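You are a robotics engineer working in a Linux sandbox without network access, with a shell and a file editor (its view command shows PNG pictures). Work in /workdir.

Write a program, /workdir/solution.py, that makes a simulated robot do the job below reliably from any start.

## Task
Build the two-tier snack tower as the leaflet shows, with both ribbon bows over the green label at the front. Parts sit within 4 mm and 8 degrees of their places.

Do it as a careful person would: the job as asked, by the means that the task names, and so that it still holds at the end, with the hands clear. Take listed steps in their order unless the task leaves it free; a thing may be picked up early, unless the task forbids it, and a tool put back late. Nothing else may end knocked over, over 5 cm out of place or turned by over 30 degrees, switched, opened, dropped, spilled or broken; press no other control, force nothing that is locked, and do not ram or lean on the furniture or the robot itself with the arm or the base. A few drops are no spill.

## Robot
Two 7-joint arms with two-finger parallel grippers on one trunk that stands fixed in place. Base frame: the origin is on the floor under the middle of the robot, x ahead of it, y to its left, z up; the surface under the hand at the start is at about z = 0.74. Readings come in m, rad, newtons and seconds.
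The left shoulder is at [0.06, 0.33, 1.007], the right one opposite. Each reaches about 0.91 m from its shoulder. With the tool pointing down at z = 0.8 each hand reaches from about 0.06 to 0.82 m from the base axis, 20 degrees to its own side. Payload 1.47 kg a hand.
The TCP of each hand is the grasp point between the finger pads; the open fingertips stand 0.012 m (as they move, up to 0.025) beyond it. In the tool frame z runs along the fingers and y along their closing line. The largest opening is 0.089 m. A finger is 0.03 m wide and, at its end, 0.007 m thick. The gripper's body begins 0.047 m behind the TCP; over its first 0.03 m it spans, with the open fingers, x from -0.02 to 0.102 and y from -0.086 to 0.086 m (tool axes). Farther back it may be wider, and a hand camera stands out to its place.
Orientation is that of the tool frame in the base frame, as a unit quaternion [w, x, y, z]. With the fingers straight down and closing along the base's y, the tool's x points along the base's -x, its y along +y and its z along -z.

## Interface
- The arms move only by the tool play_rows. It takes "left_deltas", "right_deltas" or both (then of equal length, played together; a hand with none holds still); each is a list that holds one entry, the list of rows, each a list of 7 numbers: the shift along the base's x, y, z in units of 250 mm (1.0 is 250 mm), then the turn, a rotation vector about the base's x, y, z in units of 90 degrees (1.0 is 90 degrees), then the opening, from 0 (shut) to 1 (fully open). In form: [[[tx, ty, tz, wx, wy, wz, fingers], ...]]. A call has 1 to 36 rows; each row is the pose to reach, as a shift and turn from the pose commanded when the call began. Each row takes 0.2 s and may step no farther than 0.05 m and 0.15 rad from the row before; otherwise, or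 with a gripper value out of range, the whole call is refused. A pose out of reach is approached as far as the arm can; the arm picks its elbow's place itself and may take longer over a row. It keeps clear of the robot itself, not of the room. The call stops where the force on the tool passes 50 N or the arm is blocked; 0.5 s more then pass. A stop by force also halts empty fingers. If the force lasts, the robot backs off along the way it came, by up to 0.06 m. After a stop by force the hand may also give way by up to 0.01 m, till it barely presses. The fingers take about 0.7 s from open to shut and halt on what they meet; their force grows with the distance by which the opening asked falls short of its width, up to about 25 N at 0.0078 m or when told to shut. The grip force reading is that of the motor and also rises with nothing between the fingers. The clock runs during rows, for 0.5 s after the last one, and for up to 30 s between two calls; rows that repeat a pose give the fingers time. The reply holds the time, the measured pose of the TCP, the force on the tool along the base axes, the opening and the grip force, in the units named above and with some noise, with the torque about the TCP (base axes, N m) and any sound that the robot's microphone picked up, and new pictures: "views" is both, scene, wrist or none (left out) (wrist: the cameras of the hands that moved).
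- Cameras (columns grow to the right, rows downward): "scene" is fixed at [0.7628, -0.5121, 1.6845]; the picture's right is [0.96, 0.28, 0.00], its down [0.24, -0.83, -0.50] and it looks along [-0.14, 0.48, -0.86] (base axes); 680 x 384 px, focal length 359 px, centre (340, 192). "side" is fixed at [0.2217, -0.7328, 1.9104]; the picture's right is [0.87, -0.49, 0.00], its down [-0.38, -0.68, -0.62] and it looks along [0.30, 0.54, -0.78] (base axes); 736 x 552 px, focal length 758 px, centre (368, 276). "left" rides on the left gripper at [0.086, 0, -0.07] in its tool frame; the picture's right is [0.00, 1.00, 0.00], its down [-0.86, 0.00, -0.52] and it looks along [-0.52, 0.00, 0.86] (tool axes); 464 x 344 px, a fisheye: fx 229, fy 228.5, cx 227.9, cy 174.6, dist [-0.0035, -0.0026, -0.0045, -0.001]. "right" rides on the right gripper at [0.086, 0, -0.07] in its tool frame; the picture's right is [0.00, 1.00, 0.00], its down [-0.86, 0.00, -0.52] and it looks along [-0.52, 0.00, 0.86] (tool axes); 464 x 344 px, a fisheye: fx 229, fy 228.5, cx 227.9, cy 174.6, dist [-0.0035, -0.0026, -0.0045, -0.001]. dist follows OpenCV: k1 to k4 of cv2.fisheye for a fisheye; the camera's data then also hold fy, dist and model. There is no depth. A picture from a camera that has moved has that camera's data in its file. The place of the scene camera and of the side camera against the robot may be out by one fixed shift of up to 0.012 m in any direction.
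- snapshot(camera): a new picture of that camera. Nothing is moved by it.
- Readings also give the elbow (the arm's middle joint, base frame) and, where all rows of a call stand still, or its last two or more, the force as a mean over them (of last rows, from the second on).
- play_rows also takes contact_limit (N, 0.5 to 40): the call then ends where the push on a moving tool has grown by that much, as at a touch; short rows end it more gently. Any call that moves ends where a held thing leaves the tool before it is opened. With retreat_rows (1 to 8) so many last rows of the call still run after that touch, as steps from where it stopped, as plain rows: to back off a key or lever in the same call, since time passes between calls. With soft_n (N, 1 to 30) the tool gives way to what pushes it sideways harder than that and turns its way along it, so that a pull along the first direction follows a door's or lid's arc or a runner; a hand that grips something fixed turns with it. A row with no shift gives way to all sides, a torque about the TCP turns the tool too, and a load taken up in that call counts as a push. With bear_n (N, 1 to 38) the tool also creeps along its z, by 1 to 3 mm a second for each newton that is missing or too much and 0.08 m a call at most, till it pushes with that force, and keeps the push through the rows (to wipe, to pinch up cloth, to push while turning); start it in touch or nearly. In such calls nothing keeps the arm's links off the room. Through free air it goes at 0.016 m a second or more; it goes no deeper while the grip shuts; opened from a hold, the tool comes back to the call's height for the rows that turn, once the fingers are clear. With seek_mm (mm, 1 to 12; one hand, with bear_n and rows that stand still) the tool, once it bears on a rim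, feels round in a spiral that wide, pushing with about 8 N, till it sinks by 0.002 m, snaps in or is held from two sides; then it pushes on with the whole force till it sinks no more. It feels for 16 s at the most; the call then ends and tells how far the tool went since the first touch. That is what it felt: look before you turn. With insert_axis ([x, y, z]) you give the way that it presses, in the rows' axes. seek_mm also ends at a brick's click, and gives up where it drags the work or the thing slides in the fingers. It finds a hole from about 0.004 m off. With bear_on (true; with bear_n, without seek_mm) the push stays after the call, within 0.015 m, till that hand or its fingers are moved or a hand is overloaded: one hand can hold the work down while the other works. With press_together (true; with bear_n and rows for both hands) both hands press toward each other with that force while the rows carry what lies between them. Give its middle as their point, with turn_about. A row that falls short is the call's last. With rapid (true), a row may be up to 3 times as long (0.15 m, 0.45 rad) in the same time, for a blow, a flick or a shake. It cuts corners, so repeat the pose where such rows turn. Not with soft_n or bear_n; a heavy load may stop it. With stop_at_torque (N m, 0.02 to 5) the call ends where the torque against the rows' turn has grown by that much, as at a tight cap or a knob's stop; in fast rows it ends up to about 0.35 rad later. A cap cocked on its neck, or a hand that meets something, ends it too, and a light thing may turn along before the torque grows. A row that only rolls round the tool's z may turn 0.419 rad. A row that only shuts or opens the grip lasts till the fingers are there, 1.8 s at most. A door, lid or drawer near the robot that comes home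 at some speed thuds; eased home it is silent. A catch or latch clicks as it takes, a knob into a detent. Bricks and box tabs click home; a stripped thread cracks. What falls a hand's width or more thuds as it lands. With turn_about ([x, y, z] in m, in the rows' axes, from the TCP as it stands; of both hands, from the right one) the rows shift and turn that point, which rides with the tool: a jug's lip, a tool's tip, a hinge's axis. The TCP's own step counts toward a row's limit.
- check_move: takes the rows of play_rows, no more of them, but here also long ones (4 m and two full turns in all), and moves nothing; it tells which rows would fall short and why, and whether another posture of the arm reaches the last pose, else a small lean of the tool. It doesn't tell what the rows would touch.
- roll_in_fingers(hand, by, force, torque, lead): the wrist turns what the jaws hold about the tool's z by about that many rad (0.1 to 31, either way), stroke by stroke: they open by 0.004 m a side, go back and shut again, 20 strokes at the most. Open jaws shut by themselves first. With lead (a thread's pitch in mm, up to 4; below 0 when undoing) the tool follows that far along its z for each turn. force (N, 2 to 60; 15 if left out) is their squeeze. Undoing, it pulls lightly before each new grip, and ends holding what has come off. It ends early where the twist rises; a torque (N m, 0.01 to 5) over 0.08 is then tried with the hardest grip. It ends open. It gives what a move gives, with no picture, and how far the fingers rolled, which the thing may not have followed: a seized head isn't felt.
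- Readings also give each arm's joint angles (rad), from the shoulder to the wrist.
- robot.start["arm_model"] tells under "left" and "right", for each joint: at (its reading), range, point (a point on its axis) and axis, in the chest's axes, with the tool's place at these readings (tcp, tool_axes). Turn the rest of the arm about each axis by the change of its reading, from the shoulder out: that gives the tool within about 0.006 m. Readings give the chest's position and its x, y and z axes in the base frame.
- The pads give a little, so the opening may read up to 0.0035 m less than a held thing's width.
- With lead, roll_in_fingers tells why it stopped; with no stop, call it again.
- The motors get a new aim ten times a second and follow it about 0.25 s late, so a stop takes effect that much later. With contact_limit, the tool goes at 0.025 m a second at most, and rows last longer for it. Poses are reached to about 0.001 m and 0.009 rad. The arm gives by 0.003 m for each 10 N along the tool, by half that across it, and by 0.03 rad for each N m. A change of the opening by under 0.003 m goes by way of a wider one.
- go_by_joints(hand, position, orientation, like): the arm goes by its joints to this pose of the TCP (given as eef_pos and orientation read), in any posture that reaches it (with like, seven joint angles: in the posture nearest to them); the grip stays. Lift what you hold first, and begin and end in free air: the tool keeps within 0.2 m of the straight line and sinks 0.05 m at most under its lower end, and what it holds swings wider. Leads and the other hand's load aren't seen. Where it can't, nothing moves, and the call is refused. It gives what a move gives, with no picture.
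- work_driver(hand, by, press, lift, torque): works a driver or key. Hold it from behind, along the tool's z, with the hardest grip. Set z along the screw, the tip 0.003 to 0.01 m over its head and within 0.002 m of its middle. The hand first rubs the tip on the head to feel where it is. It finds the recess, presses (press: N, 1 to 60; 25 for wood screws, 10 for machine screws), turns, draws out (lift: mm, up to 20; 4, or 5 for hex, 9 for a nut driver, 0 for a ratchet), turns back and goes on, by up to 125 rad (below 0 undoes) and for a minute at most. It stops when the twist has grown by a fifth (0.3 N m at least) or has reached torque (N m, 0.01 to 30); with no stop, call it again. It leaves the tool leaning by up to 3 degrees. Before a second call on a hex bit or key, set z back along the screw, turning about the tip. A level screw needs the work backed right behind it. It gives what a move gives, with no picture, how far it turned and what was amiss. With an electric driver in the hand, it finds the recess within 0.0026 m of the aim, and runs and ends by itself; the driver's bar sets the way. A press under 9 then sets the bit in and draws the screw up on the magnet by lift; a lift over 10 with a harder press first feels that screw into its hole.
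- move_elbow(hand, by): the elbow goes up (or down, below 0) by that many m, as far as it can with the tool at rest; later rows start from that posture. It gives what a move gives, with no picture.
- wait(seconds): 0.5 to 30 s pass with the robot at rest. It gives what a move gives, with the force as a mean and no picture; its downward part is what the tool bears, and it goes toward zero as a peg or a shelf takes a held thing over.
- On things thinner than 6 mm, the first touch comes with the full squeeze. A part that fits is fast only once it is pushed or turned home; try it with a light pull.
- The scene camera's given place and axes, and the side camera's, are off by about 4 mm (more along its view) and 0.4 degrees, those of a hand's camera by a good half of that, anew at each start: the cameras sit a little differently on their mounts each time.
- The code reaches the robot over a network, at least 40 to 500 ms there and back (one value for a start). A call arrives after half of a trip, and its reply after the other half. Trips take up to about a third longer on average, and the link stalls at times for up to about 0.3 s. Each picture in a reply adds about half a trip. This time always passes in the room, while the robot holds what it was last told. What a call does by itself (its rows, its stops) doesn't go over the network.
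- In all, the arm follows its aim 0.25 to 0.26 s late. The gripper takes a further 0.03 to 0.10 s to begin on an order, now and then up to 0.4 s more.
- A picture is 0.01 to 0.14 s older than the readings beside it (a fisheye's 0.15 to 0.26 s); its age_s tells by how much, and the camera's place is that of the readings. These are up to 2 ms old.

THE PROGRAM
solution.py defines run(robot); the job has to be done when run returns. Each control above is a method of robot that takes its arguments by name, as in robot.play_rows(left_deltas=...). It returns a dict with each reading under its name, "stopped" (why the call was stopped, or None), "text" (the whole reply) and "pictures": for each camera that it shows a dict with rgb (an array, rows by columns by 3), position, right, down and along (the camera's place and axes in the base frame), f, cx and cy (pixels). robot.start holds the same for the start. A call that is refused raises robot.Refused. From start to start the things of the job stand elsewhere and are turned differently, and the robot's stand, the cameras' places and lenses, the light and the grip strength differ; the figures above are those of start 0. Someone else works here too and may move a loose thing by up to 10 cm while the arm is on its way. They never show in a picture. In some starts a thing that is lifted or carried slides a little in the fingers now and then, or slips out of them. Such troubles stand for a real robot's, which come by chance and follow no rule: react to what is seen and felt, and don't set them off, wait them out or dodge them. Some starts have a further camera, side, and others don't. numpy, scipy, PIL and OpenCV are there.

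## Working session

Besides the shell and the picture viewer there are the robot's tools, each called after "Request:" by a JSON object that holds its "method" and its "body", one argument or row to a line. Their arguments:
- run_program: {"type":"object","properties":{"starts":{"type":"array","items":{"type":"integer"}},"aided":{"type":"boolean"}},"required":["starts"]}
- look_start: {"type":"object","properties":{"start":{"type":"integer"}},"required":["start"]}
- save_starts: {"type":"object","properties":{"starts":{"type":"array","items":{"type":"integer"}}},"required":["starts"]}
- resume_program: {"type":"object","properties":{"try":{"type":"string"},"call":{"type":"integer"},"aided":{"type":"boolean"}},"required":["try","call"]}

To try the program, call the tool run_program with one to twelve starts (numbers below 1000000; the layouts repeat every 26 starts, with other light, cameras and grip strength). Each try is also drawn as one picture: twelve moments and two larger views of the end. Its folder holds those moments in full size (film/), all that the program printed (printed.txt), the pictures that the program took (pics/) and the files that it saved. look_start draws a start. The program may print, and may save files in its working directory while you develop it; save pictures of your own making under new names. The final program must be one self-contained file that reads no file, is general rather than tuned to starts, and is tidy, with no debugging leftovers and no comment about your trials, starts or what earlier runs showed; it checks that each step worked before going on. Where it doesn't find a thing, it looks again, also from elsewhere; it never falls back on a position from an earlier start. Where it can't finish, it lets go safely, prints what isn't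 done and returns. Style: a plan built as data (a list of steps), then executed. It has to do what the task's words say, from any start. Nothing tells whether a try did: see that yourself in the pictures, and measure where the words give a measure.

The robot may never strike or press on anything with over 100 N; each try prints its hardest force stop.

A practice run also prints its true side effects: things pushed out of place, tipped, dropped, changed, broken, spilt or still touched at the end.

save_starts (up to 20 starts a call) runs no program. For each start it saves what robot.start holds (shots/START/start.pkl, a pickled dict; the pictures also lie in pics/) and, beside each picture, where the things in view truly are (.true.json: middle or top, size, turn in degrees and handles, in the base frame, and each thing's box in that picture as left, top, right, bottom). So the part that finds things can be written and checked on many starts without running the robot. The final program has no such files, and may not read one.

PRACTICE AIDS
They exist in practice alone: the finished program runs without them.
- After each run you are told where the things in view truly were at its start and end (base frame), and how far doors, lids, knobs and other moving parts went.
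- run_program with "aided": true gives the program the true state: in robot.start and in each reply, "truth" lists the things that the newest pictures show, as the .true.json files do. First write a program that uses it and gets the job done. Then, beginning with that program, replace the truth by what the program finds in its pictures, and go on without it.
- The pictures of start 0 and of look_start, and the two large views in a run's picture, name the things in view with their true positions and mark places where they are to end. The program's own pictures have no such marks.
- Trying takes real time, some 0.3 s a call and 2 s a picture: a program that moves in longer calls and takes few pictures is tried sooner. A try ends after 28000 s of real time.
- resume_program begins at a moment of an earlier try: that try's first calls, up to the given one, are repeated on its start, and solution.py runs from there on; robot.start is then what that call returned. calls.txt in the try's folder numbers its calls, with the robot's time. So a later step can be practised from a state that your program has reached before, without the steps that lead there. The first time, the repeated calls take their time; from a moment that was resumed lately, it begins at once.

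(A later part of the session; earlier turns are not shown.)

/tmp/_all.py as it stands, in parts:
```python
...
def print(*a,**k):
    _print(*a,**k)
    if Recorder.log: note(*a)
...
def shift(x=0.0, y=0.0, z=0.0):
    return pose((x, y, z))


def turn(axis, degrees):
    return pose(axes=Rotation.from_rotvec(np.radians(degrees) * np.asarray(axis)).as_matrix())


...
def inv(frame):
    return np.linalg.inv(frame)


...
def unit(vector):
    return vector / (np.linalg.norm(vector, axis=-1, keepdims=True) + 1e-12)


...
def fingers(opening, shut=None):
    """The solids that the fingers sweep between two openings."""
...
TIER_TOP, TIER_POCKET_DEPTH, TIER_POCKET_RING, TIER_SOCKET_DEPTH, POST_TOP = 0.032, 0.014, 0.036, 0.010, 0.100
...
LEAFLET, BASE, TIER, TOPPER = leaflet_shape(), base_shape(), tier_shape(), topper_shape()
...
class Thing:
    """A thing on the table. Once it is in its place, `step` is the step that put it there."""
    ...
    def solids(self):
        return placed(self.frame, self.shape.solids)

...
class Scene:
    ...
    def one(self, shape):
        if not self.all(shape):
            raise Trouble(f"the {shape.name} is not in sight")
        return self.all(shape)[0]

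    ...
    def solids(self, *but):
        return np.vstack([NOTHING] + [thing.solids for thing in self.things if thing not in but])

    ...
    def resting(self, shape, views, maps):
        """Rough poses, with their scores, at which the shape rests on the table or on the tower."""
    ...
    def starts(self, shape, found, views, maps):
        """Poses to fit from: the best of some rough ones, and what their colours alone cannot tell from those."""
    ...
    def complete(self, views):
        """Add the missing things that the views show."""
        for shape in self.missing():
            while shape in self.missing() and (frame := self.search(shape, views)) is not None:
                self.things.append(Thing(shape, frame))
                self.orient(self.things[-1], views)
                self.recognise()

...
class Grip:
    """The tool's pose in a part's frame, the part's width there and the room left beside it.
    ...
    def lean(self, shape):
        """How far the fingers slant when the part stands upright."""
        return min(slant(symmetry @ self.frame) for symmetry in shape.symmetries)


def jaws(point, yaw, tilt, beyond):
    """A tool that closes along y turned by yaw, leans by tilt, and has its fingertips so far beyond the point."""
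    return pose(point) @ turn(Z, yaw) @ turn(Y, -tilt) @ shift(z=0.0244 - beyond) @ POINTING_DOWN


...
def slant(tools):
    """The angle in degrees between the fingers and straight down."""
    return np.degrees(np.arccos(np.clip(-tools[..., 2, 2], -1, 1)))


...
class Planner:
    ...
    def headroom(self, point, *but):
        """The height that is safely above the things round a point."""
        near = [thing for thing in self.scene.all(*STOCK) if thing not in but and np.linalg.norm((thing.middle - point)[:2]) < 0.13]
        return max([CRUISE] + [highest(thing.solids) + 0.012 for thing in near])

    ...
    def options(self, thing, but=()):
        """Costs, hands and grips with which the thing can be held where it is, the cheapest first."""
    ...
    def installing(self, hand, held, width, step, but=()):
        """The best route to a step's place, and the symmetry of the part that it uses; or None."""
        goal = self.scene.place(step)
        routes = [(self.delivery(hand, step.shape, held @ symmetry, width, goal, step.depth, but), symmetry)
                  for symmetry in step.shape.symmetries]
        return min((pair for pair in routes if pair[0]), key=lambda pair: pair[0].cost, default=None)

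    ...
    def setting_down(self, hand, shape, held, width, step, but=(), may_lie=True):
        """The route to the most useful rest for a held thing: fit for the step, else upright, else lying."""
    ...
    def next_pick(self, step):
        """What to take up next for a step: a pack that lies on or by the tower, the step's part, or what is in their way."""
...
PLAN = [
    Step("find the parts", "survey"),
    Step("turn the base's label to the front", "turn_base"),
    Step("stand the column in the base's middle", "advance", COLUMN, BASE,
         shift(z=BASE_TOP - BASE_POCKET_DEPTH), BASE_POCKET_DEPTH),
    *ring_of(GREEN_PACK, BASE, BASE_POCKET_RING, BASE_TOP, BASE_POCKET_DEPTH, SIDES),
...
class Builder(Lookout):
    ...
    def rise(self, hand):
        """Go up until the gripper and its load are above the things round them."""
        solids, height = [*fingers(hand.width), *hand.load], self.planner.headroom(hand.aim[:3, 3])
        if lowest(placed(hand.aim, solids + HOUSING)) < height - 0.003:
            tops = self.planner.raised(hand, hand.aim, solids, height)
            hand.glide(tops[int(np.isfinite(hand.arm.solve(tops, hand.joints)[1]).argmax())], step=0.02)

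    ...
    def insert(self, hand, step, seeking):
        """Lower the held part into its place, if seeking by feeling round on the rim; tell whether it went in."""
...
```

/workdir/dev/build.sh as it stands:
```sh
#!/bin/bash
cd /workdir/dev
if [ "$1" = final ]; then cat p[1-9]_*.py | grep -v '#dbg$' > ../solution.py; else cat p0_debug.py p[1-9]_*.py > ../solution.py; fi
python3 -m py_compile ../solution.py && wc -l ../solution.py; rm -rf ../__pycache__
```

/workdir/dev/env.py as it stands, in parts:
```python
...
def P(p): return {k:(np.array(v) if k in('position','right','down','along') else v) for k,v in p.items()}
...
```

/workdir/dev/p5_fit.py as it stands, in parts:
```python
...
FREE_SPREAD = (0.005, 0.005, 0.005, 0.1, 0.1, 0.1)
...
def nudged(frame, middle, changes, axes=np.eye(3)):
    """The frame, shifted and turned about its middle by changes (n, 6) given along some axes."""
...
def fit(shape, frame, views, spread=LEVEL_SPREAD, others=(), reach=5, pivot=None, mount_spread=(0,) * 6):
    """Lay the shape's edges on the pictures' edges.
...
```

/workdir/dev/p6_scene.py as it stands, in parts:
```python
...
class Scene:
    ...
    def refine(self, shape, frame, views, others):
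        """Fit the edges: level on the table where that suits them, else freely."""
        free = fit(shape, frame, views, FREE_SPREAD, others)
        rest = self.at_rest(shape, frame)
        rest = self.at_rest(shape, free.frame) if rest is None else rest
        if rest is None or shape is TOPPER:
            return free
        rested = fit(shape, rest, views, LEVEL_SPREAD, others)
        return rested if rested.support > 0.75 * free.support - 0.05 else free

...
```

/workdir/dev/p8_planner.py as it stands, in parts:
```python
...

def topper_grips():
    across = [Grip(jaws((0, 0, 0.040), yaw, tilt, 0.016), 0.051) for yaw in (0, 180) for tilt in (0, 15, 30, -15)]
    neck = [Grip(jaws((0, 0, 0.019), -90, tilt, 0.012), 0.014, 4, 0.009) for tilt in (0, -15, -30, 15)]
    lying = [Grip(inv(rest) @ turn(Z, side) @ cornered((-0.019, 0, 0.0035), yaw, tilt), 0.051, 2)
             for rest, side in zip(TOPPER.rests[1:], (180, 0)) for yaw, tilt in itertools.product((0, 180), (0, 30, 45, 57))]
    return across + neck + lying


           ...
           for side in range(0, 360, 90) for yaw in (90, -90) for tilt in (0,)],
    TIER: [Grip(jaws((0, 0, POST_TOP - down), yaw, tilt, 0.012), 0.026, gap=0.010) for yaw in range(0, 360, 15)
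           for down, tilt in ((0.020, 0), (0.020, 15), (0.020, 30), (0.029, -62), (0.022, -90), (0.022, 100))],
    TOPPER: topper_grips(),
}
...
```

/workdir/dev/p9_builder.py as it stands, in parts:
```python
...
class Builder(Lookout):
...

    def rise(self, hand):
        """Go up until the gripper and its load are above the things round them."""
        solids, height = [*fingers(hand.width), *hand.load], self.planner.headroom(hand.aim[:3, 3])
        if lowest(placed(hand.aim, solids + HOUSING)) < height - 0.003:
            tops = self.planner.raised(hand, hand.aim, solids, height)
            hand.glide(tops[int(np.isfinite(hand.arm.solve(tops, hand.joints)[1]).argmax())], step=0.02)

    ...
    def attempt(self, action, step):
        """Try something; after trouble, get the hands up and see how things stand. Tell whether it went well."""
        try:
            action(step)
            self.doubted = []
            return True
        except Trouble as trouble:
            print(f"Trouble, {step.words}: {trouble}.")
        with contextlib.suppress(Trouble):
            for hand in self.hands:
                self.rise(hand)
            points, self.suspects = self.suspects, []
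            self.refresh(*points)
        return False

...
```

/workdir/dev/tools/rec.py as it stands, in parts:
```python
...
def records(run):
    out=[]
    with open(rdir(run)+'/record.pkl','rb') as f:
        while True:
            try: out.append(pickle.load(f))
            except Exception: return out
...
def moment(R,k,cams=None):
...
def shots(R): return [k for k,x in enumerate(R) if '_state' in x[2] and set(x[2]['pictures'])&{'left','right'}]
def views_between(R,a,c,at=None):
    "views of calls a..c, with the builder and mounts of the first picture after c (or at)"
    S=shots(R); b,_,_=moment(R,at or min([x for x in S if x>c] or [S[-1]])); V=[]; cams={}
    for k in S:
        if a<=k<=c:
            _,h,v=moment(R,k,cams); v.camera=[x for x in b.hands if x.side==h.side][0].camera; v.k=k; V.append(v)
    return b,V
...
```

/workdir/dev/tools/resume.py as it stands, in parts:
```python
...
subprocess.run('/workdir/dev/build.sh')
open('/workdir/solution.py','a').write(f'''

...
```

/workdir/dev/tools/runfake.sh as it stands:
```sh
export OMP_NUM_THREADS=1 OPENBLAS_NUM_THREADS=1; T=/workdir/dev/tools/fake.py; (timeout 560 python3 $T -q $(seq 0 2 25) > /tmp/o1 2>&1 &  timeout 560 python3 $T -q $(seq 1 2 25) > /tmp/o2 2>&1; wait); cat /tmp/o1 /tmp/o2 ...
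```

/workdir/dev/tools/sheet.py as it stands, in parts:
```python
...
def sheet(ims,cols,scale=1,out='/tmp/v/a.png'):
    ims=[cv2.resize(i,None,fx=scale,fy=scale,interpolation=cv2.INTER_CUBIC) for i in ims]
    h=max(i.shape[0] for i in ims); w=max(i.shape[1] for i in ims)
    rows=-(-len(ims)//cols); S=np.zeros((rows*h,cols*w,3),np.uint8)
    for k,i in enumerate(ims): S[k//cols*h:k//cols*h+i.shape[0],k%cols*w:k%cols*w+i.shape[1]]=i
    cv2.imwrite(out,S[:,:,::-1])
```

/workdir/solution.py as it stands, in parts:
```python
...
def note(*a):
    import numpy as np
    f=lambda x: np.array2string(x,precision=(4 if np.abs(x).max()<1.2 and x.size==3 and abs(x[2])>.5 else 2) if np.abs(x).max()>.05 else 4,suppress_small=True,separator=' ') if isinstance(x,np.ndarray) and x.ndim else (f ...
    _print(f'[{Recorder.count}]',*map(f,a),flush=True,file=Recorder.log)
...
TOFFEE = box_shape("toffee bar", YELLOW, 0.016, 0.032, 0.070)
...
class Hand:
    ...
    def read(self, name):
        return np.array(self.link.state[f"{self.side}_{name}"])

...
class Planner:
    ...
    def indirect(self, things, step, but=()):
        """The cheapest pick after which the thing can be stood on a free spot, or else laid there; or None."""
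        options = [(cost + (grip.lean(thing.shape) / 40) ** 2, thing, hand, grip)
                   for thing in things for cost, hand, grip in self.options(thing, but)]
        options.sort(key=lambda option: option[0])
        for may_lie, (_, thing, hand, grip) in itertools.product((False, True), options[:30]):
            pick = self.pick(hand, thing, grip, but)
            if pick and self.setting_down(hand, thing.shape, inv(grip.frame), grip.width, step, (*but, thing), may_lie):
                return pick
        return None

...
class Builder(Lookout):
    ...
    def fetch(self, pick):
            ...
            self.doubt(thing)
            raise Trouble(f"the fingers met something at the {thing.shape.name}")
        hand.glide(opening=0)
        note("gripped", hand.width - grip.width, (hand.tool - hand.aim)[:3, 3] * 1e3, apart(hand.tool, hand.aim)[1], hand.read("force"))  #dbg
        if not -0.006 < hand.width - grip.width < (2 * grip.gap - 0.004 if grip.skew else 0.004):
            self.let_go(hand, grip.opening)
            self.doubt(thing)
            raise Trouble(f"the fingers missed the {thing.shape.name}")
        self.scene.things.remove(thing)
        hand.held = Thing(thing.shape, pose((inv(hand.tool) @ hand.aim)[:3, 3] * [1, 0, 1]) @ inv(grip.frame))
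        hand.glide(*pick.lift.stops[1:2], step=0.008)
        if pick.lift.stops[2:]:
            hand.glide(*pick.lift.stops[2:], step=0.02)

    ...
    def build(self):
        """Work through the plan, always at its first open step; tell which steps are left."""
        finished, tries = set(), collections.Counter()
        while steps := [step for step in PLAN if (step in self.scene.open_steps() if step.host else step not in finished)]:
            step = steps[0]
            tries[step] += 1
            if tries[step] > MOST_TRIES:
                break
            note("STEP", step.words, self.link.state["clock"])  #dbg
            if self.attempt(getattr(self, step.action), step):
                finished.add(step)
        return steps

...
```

```bash
cd /workdir; sed -n 145,187p dev/p5_fit.py; cat > /tmp/q3.py <<'E'
import sys; sys.path.insert(0,'/workdir/dev/tools')
from rec import *
R=records('030_start46')
for a,c in ((381,387),(416,422),(441,447),(448,453),(458,464)):
    b,V=views_between(R,a,c); s=b.scene
    s.things=[t for t in s.things if t.shape is not TIER]
    maps=s.maps(TIER,V)
    st=[f for f in s.starts(TIER,s.resting(TIER,V,maps),V,maps) if f[2,2]<0][0]
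    out=[]
    for reach in (5,10,15):
        r=fit(TIER,st,V,FREE_SPREAD,s.solids(),reach); r2=fit(TIER,r.frame,V,FREE_SPREAD,s.solids()); out.append((round(r.frame[2,2],2),round(r.support,2),round(r2.frame[2,2],2),round(r2.support,2)))
    ax=unit(np.cross(st[:3,2],Z))
    for d in (-0.11,0.11):
        r=fit(TIER,nudged(st,TIER.middle,np.r_[0,0,0.004,ax*d])[0],V,FREE_SPREAD,s.solids()); out.append((round(r.frame[2,2],2),round(r.support,2)))
    print(a,[tuple(float(x) for x in o) for o in out])
E
python3 /tmp/q3.py | grep -v "^\[" | cut -c1-200
```

```text
def fit(shape, frame, views, spread=LEVEL_SPREAD, others=(), reach=5, pivot=None, mount_spread=(0,) * 6):
    """Lay the shape's edges on the pictures' edges.

    The spread tells how far the pose may be out, about the shape's middle or along the axes of a
    pivot frame. With a mount spread, the camera's place on its mount is set right too.
    """
    middle, axes = (shape.middle, np.eye(3)) if pivot is None else (apply(inv(frame), pivot[:3, 3]), pivot[:3, :3])
    spread = np.array([*spread, *mount_spread], float)
    free, change = np.nonzero(spread)[0], np.zeros(12)
    support = count = 0
    for span in (reach, reach, (reach + 2) / 2, 2.5, 2, 2):
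        trials = change + np.vstack([np.zeros(12), 1e-4 * np.eye(12)[free]])
        frames = nudged(frame, middle, trials[:, :6], axes)
        mounts = np.array([twist(trial[6:]) for trial in trials])
        if span >= 2.5:
            shown = [visible_edges(shape, frames[0], view, others) for view in views]
        slopes, misses, strengths = [], [], []
        for view, edges in zip(views, shown):
            if len(edges):
                local = inv(view.eye @ mounts) @ frames
                points = edges[:, :3] @ local[:, :3, :3].swapaxes(1, 2) + local[:, None, :3, 3]
                pixels = np.stack(view.pixels(*np.moveaxis(points, -1, 0)), -1)
                normals = edge_normals(view, edges, frames[0])[1]
                miss, strength = find_edges(view, pixels[0], normals, round(2 * span) / 2, shape.colours, 1 - edges[:, 12])
                slopes.append(((pixels[1:] - pixels[0]) * normals).sum(-1).T / 1e-4)
                misses.append(miss)
                strengths.append(strength)
        if not misses:
            break
        slopes, misses, strengths = np.vstack(slopes), np.concatenate(misses), np.concatenate(strengths)
        step, trust = np.zeros(len(free)), np.clip(strengths / 12, 0, 1) ** 2
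        for width in (span, span / 2, span / 4):
            weights = trust / (1 + ((misses - slopes @ step) / width) ** 2) ** 2
            step = np.linalg.solve((slopes.T * weights) @ slopes + np.diag(spread[free] ** -2),
                                   slopes.T @ (weights * misses) - change[free] / spread[free] ** 2)
        change[free] += step
        support = np.mean((np.abs(misses - slopes @ step) < 0.8) & (strengths > 4))
        count = len(misses)
    if change[6:].any():
        views[0].camera.mount = views[0].camera.mount @ twist(change[6:])
    return Fit(nudged(frame, middle, change[:6], axes)[0], float(support), count)


381 [(-0.64, 0.98, -0.64, 0.98), (-0.64, 0.98, -0.64, 0.98), (-0.64, 0.98, -0.64, 0.98), (-0.64, 0.98), (-0.64, 0.98)]
416 [(-0.56, 0.43, -0.57, 0.44), (-0.64, 0.89, -0.64, 0.9), (-0.64, 0.89, -0.64, 0.9), (-0.64, 0.89), (-0.5, 0.35)]
441 [(-0.57, 0.47, -0.6, 0.52), (-0.64, 0.92, -0.64, 0.92), (-0.64, 0.92, -0.64, 0.92), (-0.64, 0.91), (-0.49, 0.34)]
448 [(-0.57, 0.45, -0.64, 0.69), (-0.64, 0.86, -0.64, 0.92), (-0.64, 0.83, -0.64, 0.91), (-0.64, 0.83), (-0.49, 0.33)]
458 [(-0.57, 0.43, -0.58, 0.46), (-0.64, 0.81, -0.64, 0.86), (-0.64, 0.8, -0.64, 0.82), (-0.64, 0.82), (-0.49, 0.33)]
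```

```bash
cd /workdir/dev; python3 - <<'E'
import sys; sys.path.insert(0,'/workdir/dev/tools'); from ed import *
sub('p6',"free = fit(shape, frame, views, FREE_SPREAD, others)\n","free = fit(shape, frame, views, FREE_SPREAD, others, 10 if shape is TIER else 5)\n")
sub('p8','''def topper_grips():''','''def tier_grips():
    """Grips on the post, and for a toppled tier also across its edge."""
    post = [Grip(jaws((0, 0, POST_TOP - down), yaw, tilt, 0.012), 0.026, gap=0.010) for yaw in range(0, 360, 15)
            for down, tilt in ((0.020, 0), (0.020, 15), (0.020, 30), (0.029, -62), (0.022, -90), (0.022, 100))]
    edge = [Grip(turn(Z, side) @ shift(z=TIER_TOP / 2) @ turn(X, 90) @ jaws((0, 0, 0.045), yaw, 0, 0.012), TIER_TOP, gap=0.008)
            for side in range(0, 360, 15) for yaw in (0, 180)]
    return post + edge


def topper_grips():''')
sub('p8','''    TIER: [Grip(jaws((0, 0, POST_TOP - down), yaw, tilt, 0.012), 0.026, gap=0.010) for yaw in range(0, 360, 15)
           for down, tilt in ((0.020, 0), (0.020, 15), (0.020, 30), (0.029, -62), (0.022, -90), (0.022, 100))],
''','''    TIER: tier_grips(),
''')
E
./build.sh; cat > /tmp/q4.py <<'E'
import sys,time; sys.path.insert(0,'/workdir/dev/tools')
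from rec import *
for run,a,c in (('030_start41',473,479),('030_start46',416,422)):
    R=records(run); b,V=views_between(R,a,c); s=b.scene; P=b.planner
    s.things=[t for t in s.things if t.shape is not TIER]
    s.complete(V)
    step=[x for x in PLAN if x.shape is TIER][0]
    for n in range(4):
        t=time.time(); th=s.one(TIER)
        pk=P.next_pick(step)
        if not pk: print('none',len(P.options(th))); break
        h=pk.route.hand; print(run,h.side,pk.thing.shape.name,pk.grip and (pk.grip.width,round(slant(pk.thing.frame@pk.grip.frame)),round(pk.grip.lean(pk.thing.shape))),round(time.time()-t,1))
        if not pk.grip: break
        s.things.remove(pk.thing); held=inv(pk.grip.frame)
        if pk.thing.shape is TIER and P.installing(h,held,pk.grip.width,step): print('installs'); break
        r=P.setting_down(h,pk.thing.shape,held,pk.grip.width,step); g=r.stops[-1]@held
        print('  down at',g[:3,3].round(3),g[:3,2].round(2),round(slant(r.stops[-1])),round(time.time()-t,1)); s.things.append(Thing(pk.thing.shape,g))
E
python3 /tmp/q4.py | cut -c1-200
```

```text
2424 ../solution.py
[479] search upper tier resting [ 0.4629 -0.0091  0.7814] -0.646 3.19 0.86
030_start41 left upper tier (0.032, 40, 90) 1.6
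  down at [0.363 0.    0.806] [ 0.78 -0.28 -0.56] 44 1.9
030_start41 right upper tier (0.026, 62, 62) 2.1
  down at [ 0.363 -0.035  0.74 ] [ 0. -0.  1.] 62 3.5
030_start41 left upper tier (0.026, 0, 0) 1.1
installs
[422] search upper tier resting [ 0.4165 -0.1705  0.7821] -0.639 3.17 0.89
030_start46 left upper tier (0.032, 43, 90) 1.4
  down at [0.361 0.079 0.806] [-0.14 -0.82 -0.56] 44 1.8
030_start46 right upper tier (0.026, 62, 62) 2.5
  down at [0.326 0.079 0.74 ] [-0.  0.  1.] 62 4.4
030_start46 right upper tier (0.026, 0, 0) 1.6
installs
```

```bash
cd /workdir; grep "" runs/030_start27/notes.txt | awk -F'[][]' '$2>=462 && $2<=490' | cut -c1-170 | head -24; echo; grep -n "slipped" runs/030_start47/notes.txt | tail -2 | cut -c1-150; cat > /tmp/q5.py <<'E'
import sys; sys.path.insert(0,'/workdir/dev/tools')
from rec import *
import re
ims=[]
R=records('030_start27'); S=shots(R)
for k in [x for x in S if 466<=x<=490][:6]:
    ims.append(moment(R,k)[2].image); print(k,end=' ')
for k in range(470,477):
    r=R[k][2]; print(k,R[k][0],np.round(r.get('right_eef_pos'),3),np.round(r.get('left_eef_pos'),3),r.get('stopped'))
sheet(ims,3)
E
python3 /tmp/q5.py | cut -c1-200
```

```text
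[464] track crescent topper [0.56 0.33 0.24] 0.678 0.7 100
[468] gripped 0.0009 [-0.61  0.1   0.36] 0.282 [ 0.2 -0.2 -0.2]
[471] DROP crescent topper 0 [0.6266 0.0349 1.0045]
[473] short right [-0.0004  0.0007  0.0016] the held thing left the tool [-1.1  0.2  2.7]
[473] Trouble, put the crescent in the post: the crescent topper slipped out of the fingers.
[474] short right [0.04 0.03 0.08] stopped (right hand): the force on the tool passed its limit at 62 N (the readings are fro [0.7 0.2 1.7]
[481] follow upper tier [-0.16 -0.2   0.1 ] 0.07 0.762 214
[481] search crescent topper resting [0.622  0.0809 0.9341] 0.987 2.42 0.44
[481] search crescent topper leaning [0.6269 0.0691 0.9446] 0.975 2.5 0.42
[481] STEP put the crescent in the post 813
[481] fetch left crescent topper [0.6269 0.0691 0.9446] slant 12.9 0.051 0.007 0.16
[485] gone crescent topper [0.6269 0.0691 0.9446] 1077 460 0.276 98
[485] Trouble, put the crescent in the post: the crescent topper is not where it was.

198:[363] Trouble, set the upper tier on the column: the upper tier slipped out of the fingers.
316:[589] Trouble, put the crescent in the post: the crescent topper slipped out of the fingers.
466 477 479 481 485 488 470 play_rows [ 0.734 -0.299  0.943] [0.27  0.33  1.027] None
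471 go_by_joints [0.624 0.035 1.035] [0.27  0.33  1.027] None
472 play_rows [0.624 0.035 1.035] [0.27  0.33  1.027] None
473 play_rows [0.623 0.036 1.036] [0.27  0.33  1.027] None
474 go_by_joints [0.616 0.013 1.038] [0.27  0.33  1.028] stopped (right hand): the force on the tool passed its limit at 62 N (the readings are from after the stop); the commanded pose is now the meas
475 go_by_joints [ 0.581 -0.015  0.954] [0.27  0.33  1.027] None
476 play_rows [ 0.581 -0.015  0.954] [0.27  0.33  1.027] None
```

View /tmp/v/a.png

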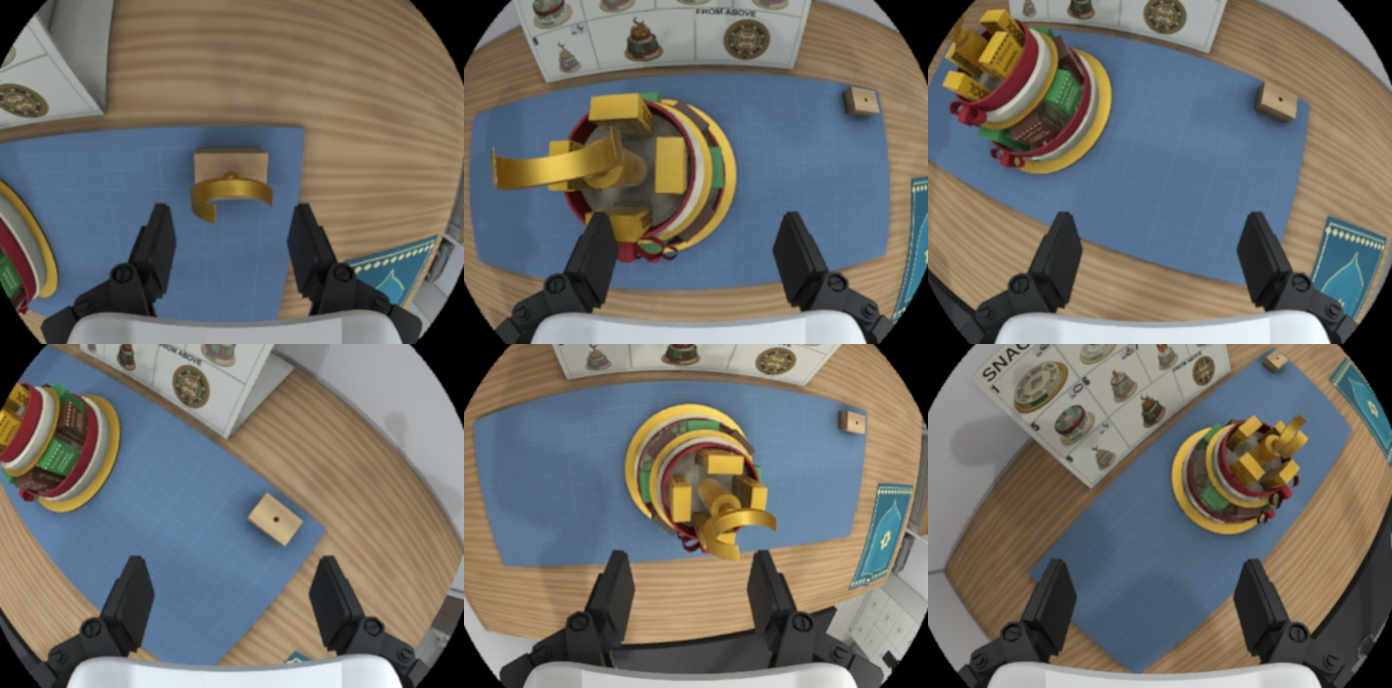

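```bash
cd /workdir; grep "" runs/030_start47/notes.txt | awk -F'[][]' '$2>=585 && $2<=660' | cut -c1-170 | head -14; cat > /tmp/q5.py <<'E'
import sys; sys.path.insert(0,'/workdir/dev/tools')
from rec import *
ims=[]
R=records('030_start47'); S=shots(R)
for k in [x for x in S if 589<=x<=630][:9]:
    ims.append(moment(R,k)[2].image); print(k,end=' ')
sheet(ims,3)
E
python3 /tmp/q5.py | cut -c1-200
```

```text
[587] DROP crescent topper 0.09 [ 0.6467 -0.0386  0.982 ]
[589] short right [ 0.05 -0.08 -0.02] the held thing left the tool [ 0.1  0.1 -0.9]
[589] Trouble, put the crescent in the post: the crescent topper slipped out of the fingers.
[596] follow upper tier [-0.3  -0.09  0.25] 0.22 0.952 231
[604] follow upper tier [0.02 0.31 0.25] 0.147 0.905 285
[604] missing ['crescent topper']
[626] follow upper tier [-0.09 -0.05 -0.11] 0.14 0.873 377
[626] missing ['crescent topper']
[648] follow upper tier [-0.23  0.08  0.16] 0.209 0.649 288
[648] STEP put the crescent in the post 1.33e+03
[648] Trouble, put the crescent in the post: no grip on the crescent topper was found.
[655] follow upper tier [ 0.13  0.08 -0.15] 0.171 0.919 284
[655] missing ['crescent topper']
592 594 596 600 602 604 607 609 611 
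```

View /tmp/v/a.png

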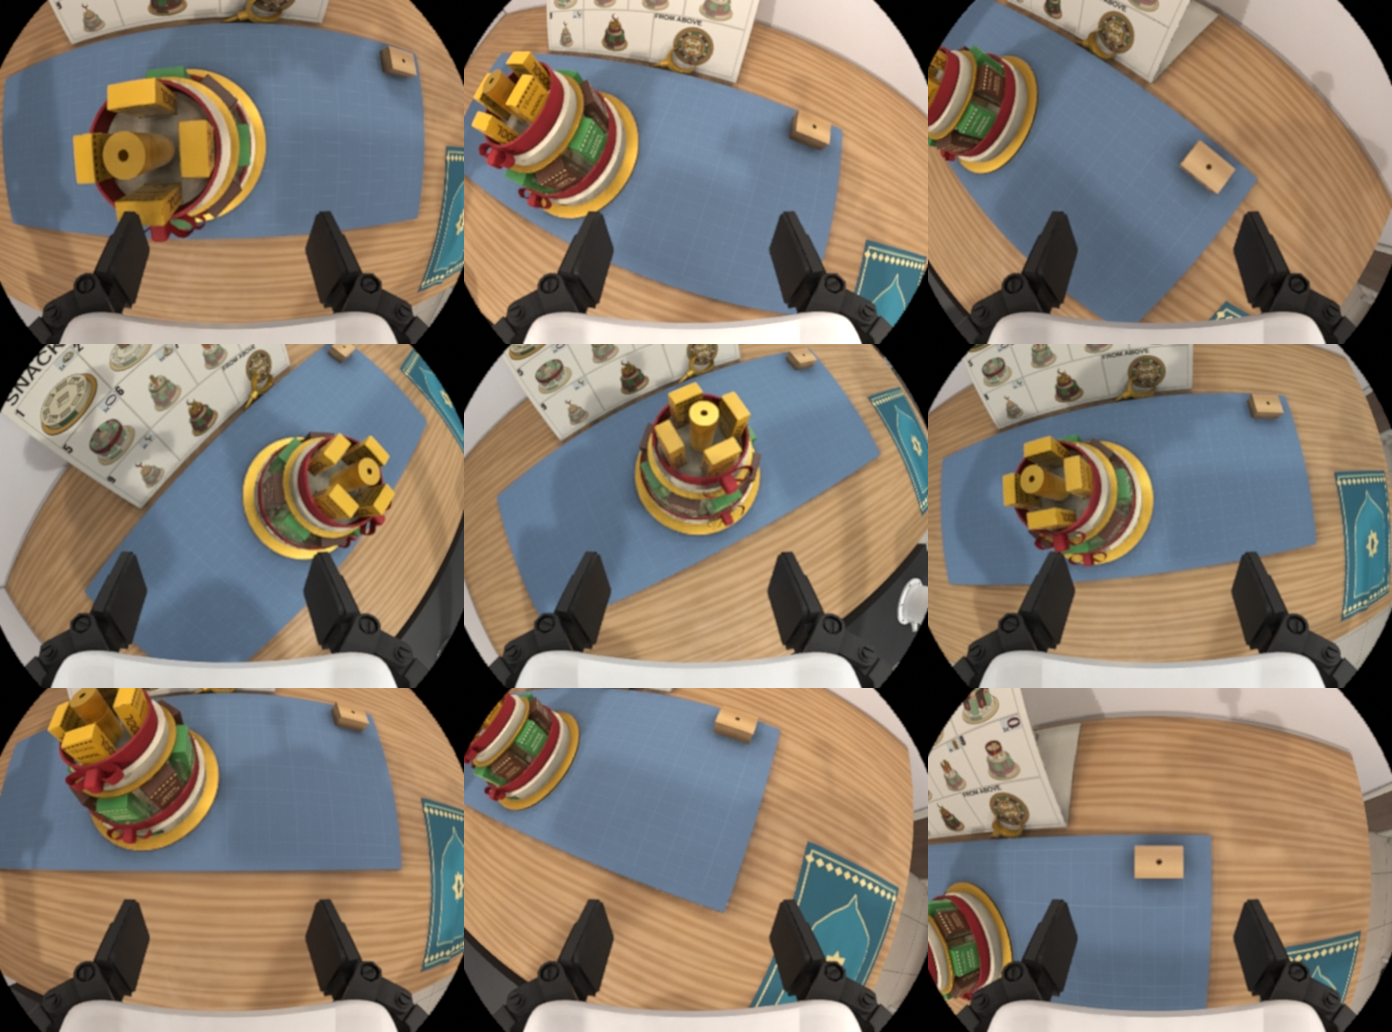

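```bash
cd /workdir/dev; python3 - <<'E'
import sys; sys.path.insert(0,'/workdir/dev/tools'); from ed import *
sub('p9','''    def rise(self, hand):
        """Go up until the gripper and its load are above the things round them."""
        solids, height = [*fingers(hand.width), *hand.load], self.planner.headroom(hand.aim[:3, 3])
''','''    def rise(self, hand, spare=0.0):
        """Go up until the gripper and its load are above the things round them, with some room to spare."""
        solids, height = [*fingers(hand.width), *hand.load], self.planner.headroom(hand.aim[:3, 3]) + spare
''')
sub('p9','''        """Try something; after trouble, get the hands up and see how things stand. Tell whether it went well."""
''','''        """Try something, and tell whether it went well.

        After trouble, the hands go up, clear of anything that may have fallen, and see how things stand.
        """
''')
sub('p9','''            for hand in self.hands:
                self.rise(hand)
            points,''','''            for hand in self.hands:
                self.rise(hand, 0 if hand.held else 0.09)
            points,''')
E
./build.sh; cat tools/sab.sh; cat p0_debug.py | sed -n 1,62p | cut -c1-200
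```

```text
2427 ../solution.py
cd /workdir/dev; ./build.sh; sed -i "s/^SABOTAGE=\[\]/SABOTAGE=[$1]/" ../solution.py; grep -n "^SABOTAGE" ../solution.py
import pickle as _pk, time as _tm
SABOTAGE=[]
def note(*a):
    import numpy as np
    f=lambda x: np.array2string(x,precision=(4 if np.abs(x).max()<1.2 and x.size==3 and abs(x[2])>.5 else 2) if np.abs(x).max()>.05 else 4,suppress_small=True,separator=' ') if isinstance(x,np.ndarray
    _print(f'[{Recorder.count}]',*map(f,a),flush=True,file=Recorder.log)
_print=print
def print(*a,**k):
    _print(*a,**k)
    if Recorder.log: note(*a)
class Recorder:
    log=None; count=0; builder=None; enabled=True; truths=[]
    def __init__(s,robot):
        if Recorder.enabled: Recorder.log=open('notes.txt','w')
        s.robot=robot; s.start=robot.start; s.Refused=robot.Refused; s.f=open('record.pkl','wb') if Recorder.enabled else None; s.save('start',{},robot.start)
    def save(s,name,args,r):
        import cv2
        if not s.f: return
        r=dict(r)
        b=Recorder.builder
        if r.get('truth') and r.get('pictures'): Recorder.truths.append(r['truth'])
        if b and r.get('pictures'):
            r['_state']=dict(mat=b.scene.mat,things=[(t.shape.name,t.frame,t.step and PLAN.index(t.step)-1) for t in b.scene.things],
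                hands={h.side:(h.camera.mount,h.held and (h.held.shape.name,h.held.frame)) for h in b.hands})
        if r.get('pictures'): r['pictures']={k:{**p,'rgb':cv2.imencode('.png',p['rgb'])[1]} for k,p in r['pictures'].items()}
        _pk.dump((name,args,r),s.f); s.f.flush()
    def sabotage(s,args):
        import numpy as np
        if 'victims' not in s.__dict__:
            s.rng=np.random.default_rng(int(s.start['pictures']['scene']['rgb'].astype(int).sum())); s.busy=False
            s.victims=[{x.name:x for x in STOCK}[n] for n in s.rng.choice(SABOTAGE,4,replace=False)]; s.judged=[]; note('VICTIMS',[v.name for v in s.victims])
        b=Recorder.builder; h=[h for h in b.hands if h.side==args['hand']][0]
        if s.busy or not h.held or h.held.shape not in s.victims or any(h.held is x for x in s.judged): return None
        if np.linalg.norm((np.array(args['position'])-b.scene.one(BASE).middle)[:2])>.14: return None
        s.judged.append(h.held)
        if h.held.shape in SNACKS and s.rng.random()<.4: return None
        s.victims.remove(h.held.shape); s.busy=True
        like=np.array(args['like']); back=s.rng.choice([0,0.01,.025,.05,.09])
        J=np.linspace(like,h.joints,60); T=h.arm.forward(J)[0]; i=int(np.argmax(np.linalg.norm(T[:,:3,3]-T[0,:3,3],axis=1)>=back))
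        try: s.go_by_joints(hand=h.side,position=T[i,:3,3].tolist(),orientation=np.roll(Rotation.from_matrix(T[i,:3,:3]).as_quat(),1).tolist(),like=J[i].tolist())
        except s.Refused: s.busy=False; return None
        note('DROP',h.held.shape.name,back,apply(T[i]@h.held.frame,h.held.shape.middle))
        s.play_rows(**{h.side+'_deltas':[[[0]*6+[min(1,(h.width+.025)/.089)]]*3]}); r=s.play_rows(**{h.side+'_deltas':[[[0]*7]*3]}); s.busy=False
        return {**r,'stopped':'the held thing left the tool'}
    def __getattr__(s,name):
        def call(**args):
            if SABOTAGE and name=='go_by_joints' and (r:=s.sabotage(args)): return r
            Recorder.count+=1
            if SABOTAGE and Recorder.count>1050: raise RuntimeError('too long')
            try: r=getattr(s.robot,name)(**args)
            except s.Refused as e:
                s.save(name,args,{'refused':str(e)}); raise
            s.save(name,args,r)
            for l in str(r.get('text','')).split('\n'):
                if 'sound' in l.lower() or 'thud' in l: note('SOUND',l[:100])
            return r
        return call
def audit(b):
    if Recorder.truths:
        seen={(t['name'],round(t['centre'][0],2),round(t['centre'][1],2)):t for tr in Recorder.truths[-3:] for t in tr}
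        note('TRUTH',len(seen),[(k,t['tilt']) for k,t in seen.items() if t['tilt']>2])
    note('cpu',_tm.process_time(),'clock',b.link.state['clock'])
```

```bash
cd /workdir/dev; time bash tools/runfake.sh | paste - - | cut -c1-160
```

```text
== 0: left 0 picks 18 x0 cpu 14 clock 428	== 2: left 0 picks 18 x0 cpu 13 clock 445
== 4: left 0 picks 25 x1 cpu 24 clock 674	== 6: left 0 picks 20 x0 cpu 18 clock 506
== 8: left 0 picks 22 x0 cpu 22 clock 580	== 10: left 0 picks 20 x1 cpu 17 clock 507
== 12: left 0 picks 18 x0 cpu 15 clock 390	== 14: left 0 picks 20 x0 cpu 15 clock 496
== 16: left 0 picks 19 x0 cpu 15 clock 457	== 18: left 0 picks 20 x0 cpu 17 clock 498
== 20: left 0 picks 18 x0 cpu 14 clock 422	== 22: left 0 picks 21 x0 cpu 16 clock 531
== 24: left 0 picks 22 x0 cpu 23 clock 576	== 1: left 0 picks 18 x0 cpu 14 clock 402
== 3: left 0 picks 25 x0 cpu 26 clock 693	== 5: left 0 picks 20 x0 cpu 13 clock 490
== 7: left 0 picks 19 x0 cpu 16 clock 455	== 9: left 0 picks 21 x1 cpu 17 clock 512
== 11: left 0 picks 21 x0 cpu 17 clock 504	== 13: left 0 picks 23 x1 cpu 23 clock 615
== 15: left 0 picks 20 x0 cpu 17 clock 470	== 17: left 0 picks 18 x0 cpu 15 clock 421
== 19: left 0 picks 22 x1 cpu 22 clock 560	== 21: left 0 picks 20 x0 cpu 17 clock 485
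== 23: left 0 picks 20 x0 cpu 13 clock 486	== 25: left 0 picks 22 x1 cpu 18 clock 556
real	3m49.237s
user	7m29.414s
sys	0m2.670s
```

```bash
cd /workdir/dev; bash tools/sab.sh "'upper tier','upper tier','base','base'"; python3 - <<'E'
p='/workdir/solution.py'; s=open(p).read()
s=s.replace("SABOTAGE=['upper","EDGE=[True]\nSABOTAGE=['upper",1)
s=s.replace("        note('DROP',","        EDGE[0]=True; note('DROP',",1)
a="options = [(cost + (grip.lean(thing.shape) / 40) ** 2, thing, hand, grip)"; assert a in s
s=s.replace(a,"options = [(cost - 20*(EDGE[0] and thing.shape is TIER and grip.width==TIER_TOP) + (grip.lean(thing.shape) / 40) ** 2, thing, hand, grip)")
a="        self.scene.things.remove(thing)\n        hand.held = Thing("; assert a in s
s=s.replace(a,"        if thing.shape is TIER and grip.width==TIER_TOP: EDGE[0]=False\n"+a)
a="            tries[step] += 1\n"; assert a in s
s=s.replace(a,a+"            if step.shape is TOFFEE: break\n")
open(p,'w').write(s)
E
python3 -m py_compile ../solution.py
```

```text
2427 ../solution.py
2:SABOTAGE=['upper tier','upper tier','base','base']
```

Request:
{"method": "run_program", "body": {
  "starts": [41,46,26,38],
  "aided": true
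}}

```text
start 41: the program ran to its end; ended at 969 s after 443 calls; force stops 0; side effects: none; picture: runs/031_start41/film.png
truly, at the start (base frame, m): tower base middle [0.595, 0.14, 0.765], turned -90.0 degrees; pandan wafer pack middle [0.549, 0.394, 0.795], turned 163.0 degrees; chocolate wafer pack middle [0.737, 0.444, 0.795], turned 83.0 degrees; pandan wafer pack middle [0.505, 0.318, 0.795], turned -97.0 degrees; chocolate wafer pack middle [0.688, 0.292, 0.795], turned 162.0 degrees; pandan wafer pack middle [0.604, 0.654, 0.786], turned -130.0 degrees; chocolate wafer pack middle [0.513, 0.485, 0.795], turned -36.0 degrees; pandan wafer pack middle [0.466, 0.408, 0.795], turned 88.0 degrees; chocolate wafer pack middle [0.709, 0.353, 0.795], turned 52.0 degrees; toffee bar middle [0.463, 0.224, 0.784], turned -97.0 degrees; toffee bar middle [0.461, 0.624, 0.748], turned -169.0 degrees; toffee bar middle [0.822, 0.457, 0.775], turned 123.0 degrees; toffee bar middle [0.642, 0.441, 0.784], turned -106.0 degrees; card column middle [0.385, 0.046, 0.76], turned -113.0 degrees; upper tier middle [0.69, -0.05, 0.799], turned -90.0 degrees; large ribbon hoop middle [0.58, -0.19, 0.762], turned -90.0 degrees
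truly, at the end (base frame, m): tower base middle [0.591, 0.138, 0.765], turned -91.0 degrees; pandan wafer pack middle [0.59, 0.072, 0.809], turned 178.0 degrees; chocolate wafer pack middle [0.638, 0.184, 0.809], turned -46.0 degrees; pandan wafer pack middle [0.657, 0.137, 0.809], turned 89.0 degrees; chocolate wafer pack middle [0.637, 0.091, 0.809], turned 44.0 degrees; pandan wafer pack middle [0.592, 0.205, 0.809], turned 179.0 degrees; chocolate wafer pack middle [0.543, 0.092, 0.809], turned -46.0 degrees; pandan wafer pack middle [0.525, 0.141, 0.809], turned 89.0 degrees; chocolate wafer pack middle [0.546, 0.186, 0.809], turned -136.0 degrees; toffee bar middle [0.418, 0.274, 0.748], turned 92.0 degrees; toffee bar middle [0.461, 0.624, 0.748], turned -169.0 degrees; toffee bar middle [0.822, 0.457, 0.775], turned 123.0 degrees; toffee bar middle [0.642, 0.441, 0.784], turned -107.0 degrees; card column middle [0.591, 0.139, 0.81], turned 89.0 degrees; upper tier middle [0.59, 0.138, 0.897], turned -1.0 degrees; large ribbon hoop middle [0.584, 0.136, 0.794], turned -89.0 degrees
Trouble, set the upper tier on the column: the upper tier slipped out of the fingers.
Trouble, set the upper tier on the column: the upper tier slipped out of the fingers.
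Trouble, set the upper tier on the column: the upper tier is not where it was.
Trouble, set the upper tier on the column: the upper tier looks different from close by.
Trouble, set the upper tier on the column: the card column is not where it was.
Trouble, set the upper tier on the column: the upper tier is not where it was.
Not done: put a toffee bar at the back of the upper tier.
Not done: put a toffee bar at the right of the upper tier.
Not done: put a toffee bar at the left of the upper tier.
Not done: put a toffee bar at the front of the upper tier.
Not done: lower the small hoop round the bars.
Not done: put the crescent in the post.
Not done: check the whole tower.

start 46: the program ran to its end; ended at 986 s after 445 calls; force stops 0; side effects: none; picture: runs/031_start46/film.png
truly, at the start (base frame, m): tower base middle [0.595, -0.06, 0.765], turned -90.0 degrees; pandan wafer pack middle [0.506, 0.437, 0.786], turned 15.0 degrees; chocolate wafer pack middle [0.532, 0.158, 0.795], turned 121.0 degrees; pandan wafer pack middle [0.706, 0.292, 0.795], turned -57.0 degrees; chocolate wafer pack middle [0.799, 0.216, 0.786], turned 1.0 degrees; pandan wafer pack middle [0.765, 0.276, 0.795], turned -74.0 degrees; chocolate wafer pack middle [0.798, 0.409, 0.786], turned -15.0 degrees; pandan wafer pack middle [0.653, 0.351, 0.795], turned -55.0 degrees; chocolate wafer pack middle [0.641, 0.418, 0.786], turned -83.0 degrees; toffee bar middle [0.562, 0.206, 0.784], turned 24.0 degrees; toffee bar middle [0.491, 0.325, 0.784], turned 89.0 degrees; toffee bar middle [0.41, -0.105, 0.748], turned -92.0 degrees; toffee bar middle [0.515, 0.215, 0.784], turned -135.0 degrees; card column middle [0.38, -0.186, 0.76], turned 1.0 degrees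; upper tier middle [0.69, -0.25, 0.799], turned -90.0 degrees; large ribbon hoop middle [0.581, -0.39, 0.762], turned -90.0 degrees
truly, at the end (base frame, m): tower base middle [0.595, -0.06, 0.765], turned -90.0 degrees; pandan wafer pack middle [0.595, -0.126, 0.809], turned 180.0 degrees; chocolate wafer pack middle [0.642, -0.106, 0.809], turned 45.0 degrees; pandan wafer pack middle [0.595, 0.007, 0.809], turned 0.0 degrees; chocolate wafer pack middle [0.549, -0.107, 0.809], turned -45.0 degrees; pandan wafer pack middle [0.661, -0.06, 0.809], turned -89.0 degrees; chocolate wafer pack middle [0.549, -0.013, 0.809], turned -135.0 degrees; pandan wafer pack middle [0.529, -0.059, 0.809], turned 90.0 degrees; chocolate wafer pack middle [0.642, -0.013, 0.809], turned 135.0 degrees; toffee bar middle [0.562, 0.206, 0.784], turned 24.0 degrees; toffee bar middle [0.491, 0.325, 0.784], turned 89.0 degrees; toffee bar middle [0.411, -0.106, 0.748], turned -92.0 degrees; toffee bar middle [0.515, 0.215, 0.784], turned -135.0 degrees; card column middle [0.595, -0.06, 0.81], turned -90.0 degrees; upper tier middle [0.595, -0.06, 0.897], turned 180.0 degrees; large ribbon hoop middle [0.588, -0.058, 0.794], turned -91.0 degrees
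Trouble, stand the column in the base's middle: the card column slipped out of the fingers.
Trouble, put a green pack at the front of the base: the green pack slipped out of the fingers.
Trouble, set the upper tier on the column: the upper tier slipped out of the fingers.
Trouble, set the upper tier on the column: the upper tier is not where it was.
Trouble, set the upper tier on the column: the upper tier looks different from close by.
Trouble, set the upper tier on the column: the toffee bar is not where it was.
Trouble, set the upper tier on the column: the upper tier slipped out of the fingers.
Trouble, set the upper tier on the column: the toffee bar is not where it was.
Not done: put a toffee bar at the back of the upper tier.
Not done: put a toffee bar at the right of the upper tier.
Not done: put a toffee bar at the left of the upper tier.
Not done: put a toffee bar at the front of the upper tier.
Not done: lower the small hoop round the bars.
Not done: put the crescent in the post.
Not done: check the whole tower.

start 26: the program ran to its end; ended at 888 s after 465 calls; force stops 0; side effects: none; picture: runs/031_start26/film.png
truly, at the start (base frame, m): tower base middle [0.564, 0.008, 0.765], turned -90.0 degrees; pandan wafer pack middle [0.772, 0.279, 0.795], turned -174.0 degrees; chocolate wafer pack middle [0.459, 0.226, 0.795], turned -43.0 degrees; pandan wafer pack middle [0.539, 0.165, 0.795], turned -174.0 degrees; chocolate wafer pack middle [0.729, 0.337, 0.795], turned -131.0 degrees; pandan wafer pack middle [0.75, -0.05, 0.795], turned -63.0 degrees; chocolate wafer pack middle [0.601, 0.326, 0.795], turned 176.0 degrees; pandan wafer pack middle [0.488, 0.314, 0.795], turned 128.0 degrees; chocolate wafer pack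 middle [0.844, 0.249, 0.786], turned 34.0 degrees; toffee bar middle [0.571, 0.268, 0.784], turned 11.0 degrees; toffee bar middle [0.41, 0.42, 0.775], turned -76.0 degrees; toffee bar middle [0.334, 0.076, 0.775], turned 148.0 degrees; toffee bar middle [0.665, 0.161, 0.784], turned 156.0 degrees; card column middle [0.504, -0.159, 0.796], turned 47.0 degrees; upper tier middle [0.69, -0.2, 0.799], turned -90.0 degrees; large ribbon hoop middle [0.581, -0.34, 0.762], turned -90.0 degrees
truly, at the end (base frame, m): tower base middle [0.564, 0.008, 0.765], turned -90.0 degrees; pandan wafer pack middle [0.565, 0.075, 0.809], turned 180.0 degrees; chocolate wafer pack middle [0.518, -0.038, 0.809], turned -45.0 degrees; pandan wafer pack middle [0.564, -0.058, 0.809], turned 180.0 degrees; chocolate wafer pack middle [0.611, -0.039, 0.809], turned -135.0 degrees; pandan wafer pack middle [0.498, 0.009, 0.809], turned -90.0 degrees; chocolate wafer pack middle [0.611, 0.054, 0.809], turned 135.0 degrees; pandan wafer pack middle [0.63, 0.008, 0.809], turned -90.0 degrees; chocolate wafer pack middle [0.517, 0.055, 0.809], turned -135.0 degrees; toffee bar middle [0.571, 0.268, 0.784], turned 11.0 degrees; toffee bar middle [0.41, 0.42, 0.775], turned -76.0 degrees; toffee bar middle [0.373, 0.107, 0.748], turned 126.0 degrees; toffee bar middle [0.665, 0.161, 0.784], turned 156.0 degrees; card column middle [0.564, 0.009, 0.81], turned 0.0 degrees; upper tier middle [0.565, 0.009, 0.897], turned -89.0 degrees; large ribbon hoop middle [0.554, 0.008, 0.794], turned -91.0 degrees
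Trouble, put a brown pack at the front right of the base: the brown pack slipped out of the fingers.
Trouble, set the upper tier on the column: the upper tier slipped out of the fingers.
Trouble, set the upper tier on the column: the upper tier slipped out of the fingers.
Trouble, set the upper tier on the column: the upper tier is not where it was.
Trouble, set the upper tier on the column: the toffee bar is not where it was.
Trouble, set the upper tier on the column: the toffee bar is not where it was.
Trouble, set the upper tier on the column: the upper tier looks different from close by.
Not done: put a toffee bar at the back of the upper tier.
Not done: put a toffee bar at the right of the upper tier.
Not done: put a toffee bar at the left of the upper tier.
Not done: put a toffee bar at the front of the upper tier.
Not done: lower the small hoop round the bars.
Not done: put the crescent in the post.
Not done: check the whole tower.

start 38: the program ran to its end; ended at 621 s after 352 calls; force stops 0; side effects: none; picture: runs/031_start38/film.png
truly, at the start (base frame, m): tower base middle [0.636, 0.036, 0.765], turned 178.0 degrees; pandan wafer pack middle [0.597, 0.215, 0.795], turned -137.0 degrees; chocolate wafer pack middle [0.5, 0.424, 0.795], turned -43.0 degrees; pandan wafer pack middle [0.836, 0.288, 0.786], turned 22.0 degrees; chocolate wafer pack middle [0.68, 0.209, 0.795], turned -97.0 degrees; pandan wafer pack middle [0.679, 0.554, 0.786], turned 122.0 degrees; chocolate wafer pack middle [0.738, 0.508, 0.786], turned -67.0 degrees; pandan wafer pack middle [0.596, 0.368, 0.795], turned 98.0 degrees; chocolate wafer pack middle [0.746, 0.209, 0.795], turned 83.0 degrees; toffee bar middle [0.454, 0.273, 0.784],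 turned -166.0 degrees; toffee bar middle [0.611, 0.503, 0.775], turned -83.0 degrees; toffee bar middle [0.469, 0.339, 0.784], turned -45.0 degrees; toffee bar middle [0.645, 0.453, 0.784], turned -84.0 degrees; card column middle [0.477, 0.017, 0.796], turned 56.0 degrees; upper tier middle [0.685, -0.154, 0.799], turned -90.0 degrees; large ribbon hoop middle [0.575, -0.294, 0.762], turned -90.0 degrees
truly, at the end (base frame, m): tower base middle [0.637, 0.035, 0.765], turned -90.0 degrees; pandan wafer pack middle [0.638, -0.031, 0.809], turned 180.0 degrees; chocolate wafer pack middle [0.684, -0.012, 0.809], turned -135.0 degrees; pandan wafer pack middle [0.571, 0.034, 0.809], turned 90.0 degrees; chocolate wafer pack middle [0.591, -0.013, 0.809], turned -45.0 degrees; pandan wafer pack middle [0.638, 0.102, 0.809], turned -179.0 degrees; chocolate wafer pack middle [0.591, 0.082, 0.809], turned -135.0 degrees; pandan wafer pack middle [0.704, 0.035, 0.809], turned 90.0 degrees; chocolate wafer pack middle [0.685, 0.082, 0.809], turned 135.0 degrees; toffee bar middle [0.454, 0.273, 0.784], turned -166.0 degrees; toffee bar middle [0.611, 0.503, 0.775], turned -83.0 degrees; toffee bar middle [0.469, 0.339, 0.784], turned -45.0 degrees; toffee bar middle [0.645, 0.453, 0.784], turned -84.0 degrees; card column middle [0.638, 0.036, 0.81], turned -90.0 degrees; upper tier middle [0.637, 0.036, 0.897], turned -179.0 degrees; large ribbon hoop middle [0.628, 0.036, 0.794], turned -90.0 degrees
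Trouble, set the upper tier on the column: the upper tier slipped out of the fingers.
Trouble, set the upper tier on the column: the upper tier slipped out of the fingers.
Not done: put a toffee bar at the back of the upper tier.
Not done: put a toffee bar at the right of the upper tier.
Not done: put a toffee bar at the left of the upper tier.
Not done: put a toffee bar at the front of the upper tier.
Not done: lower the small hoop round the bars.
Not done: put the crescent in the post.
Not done: check the whole tower.
```

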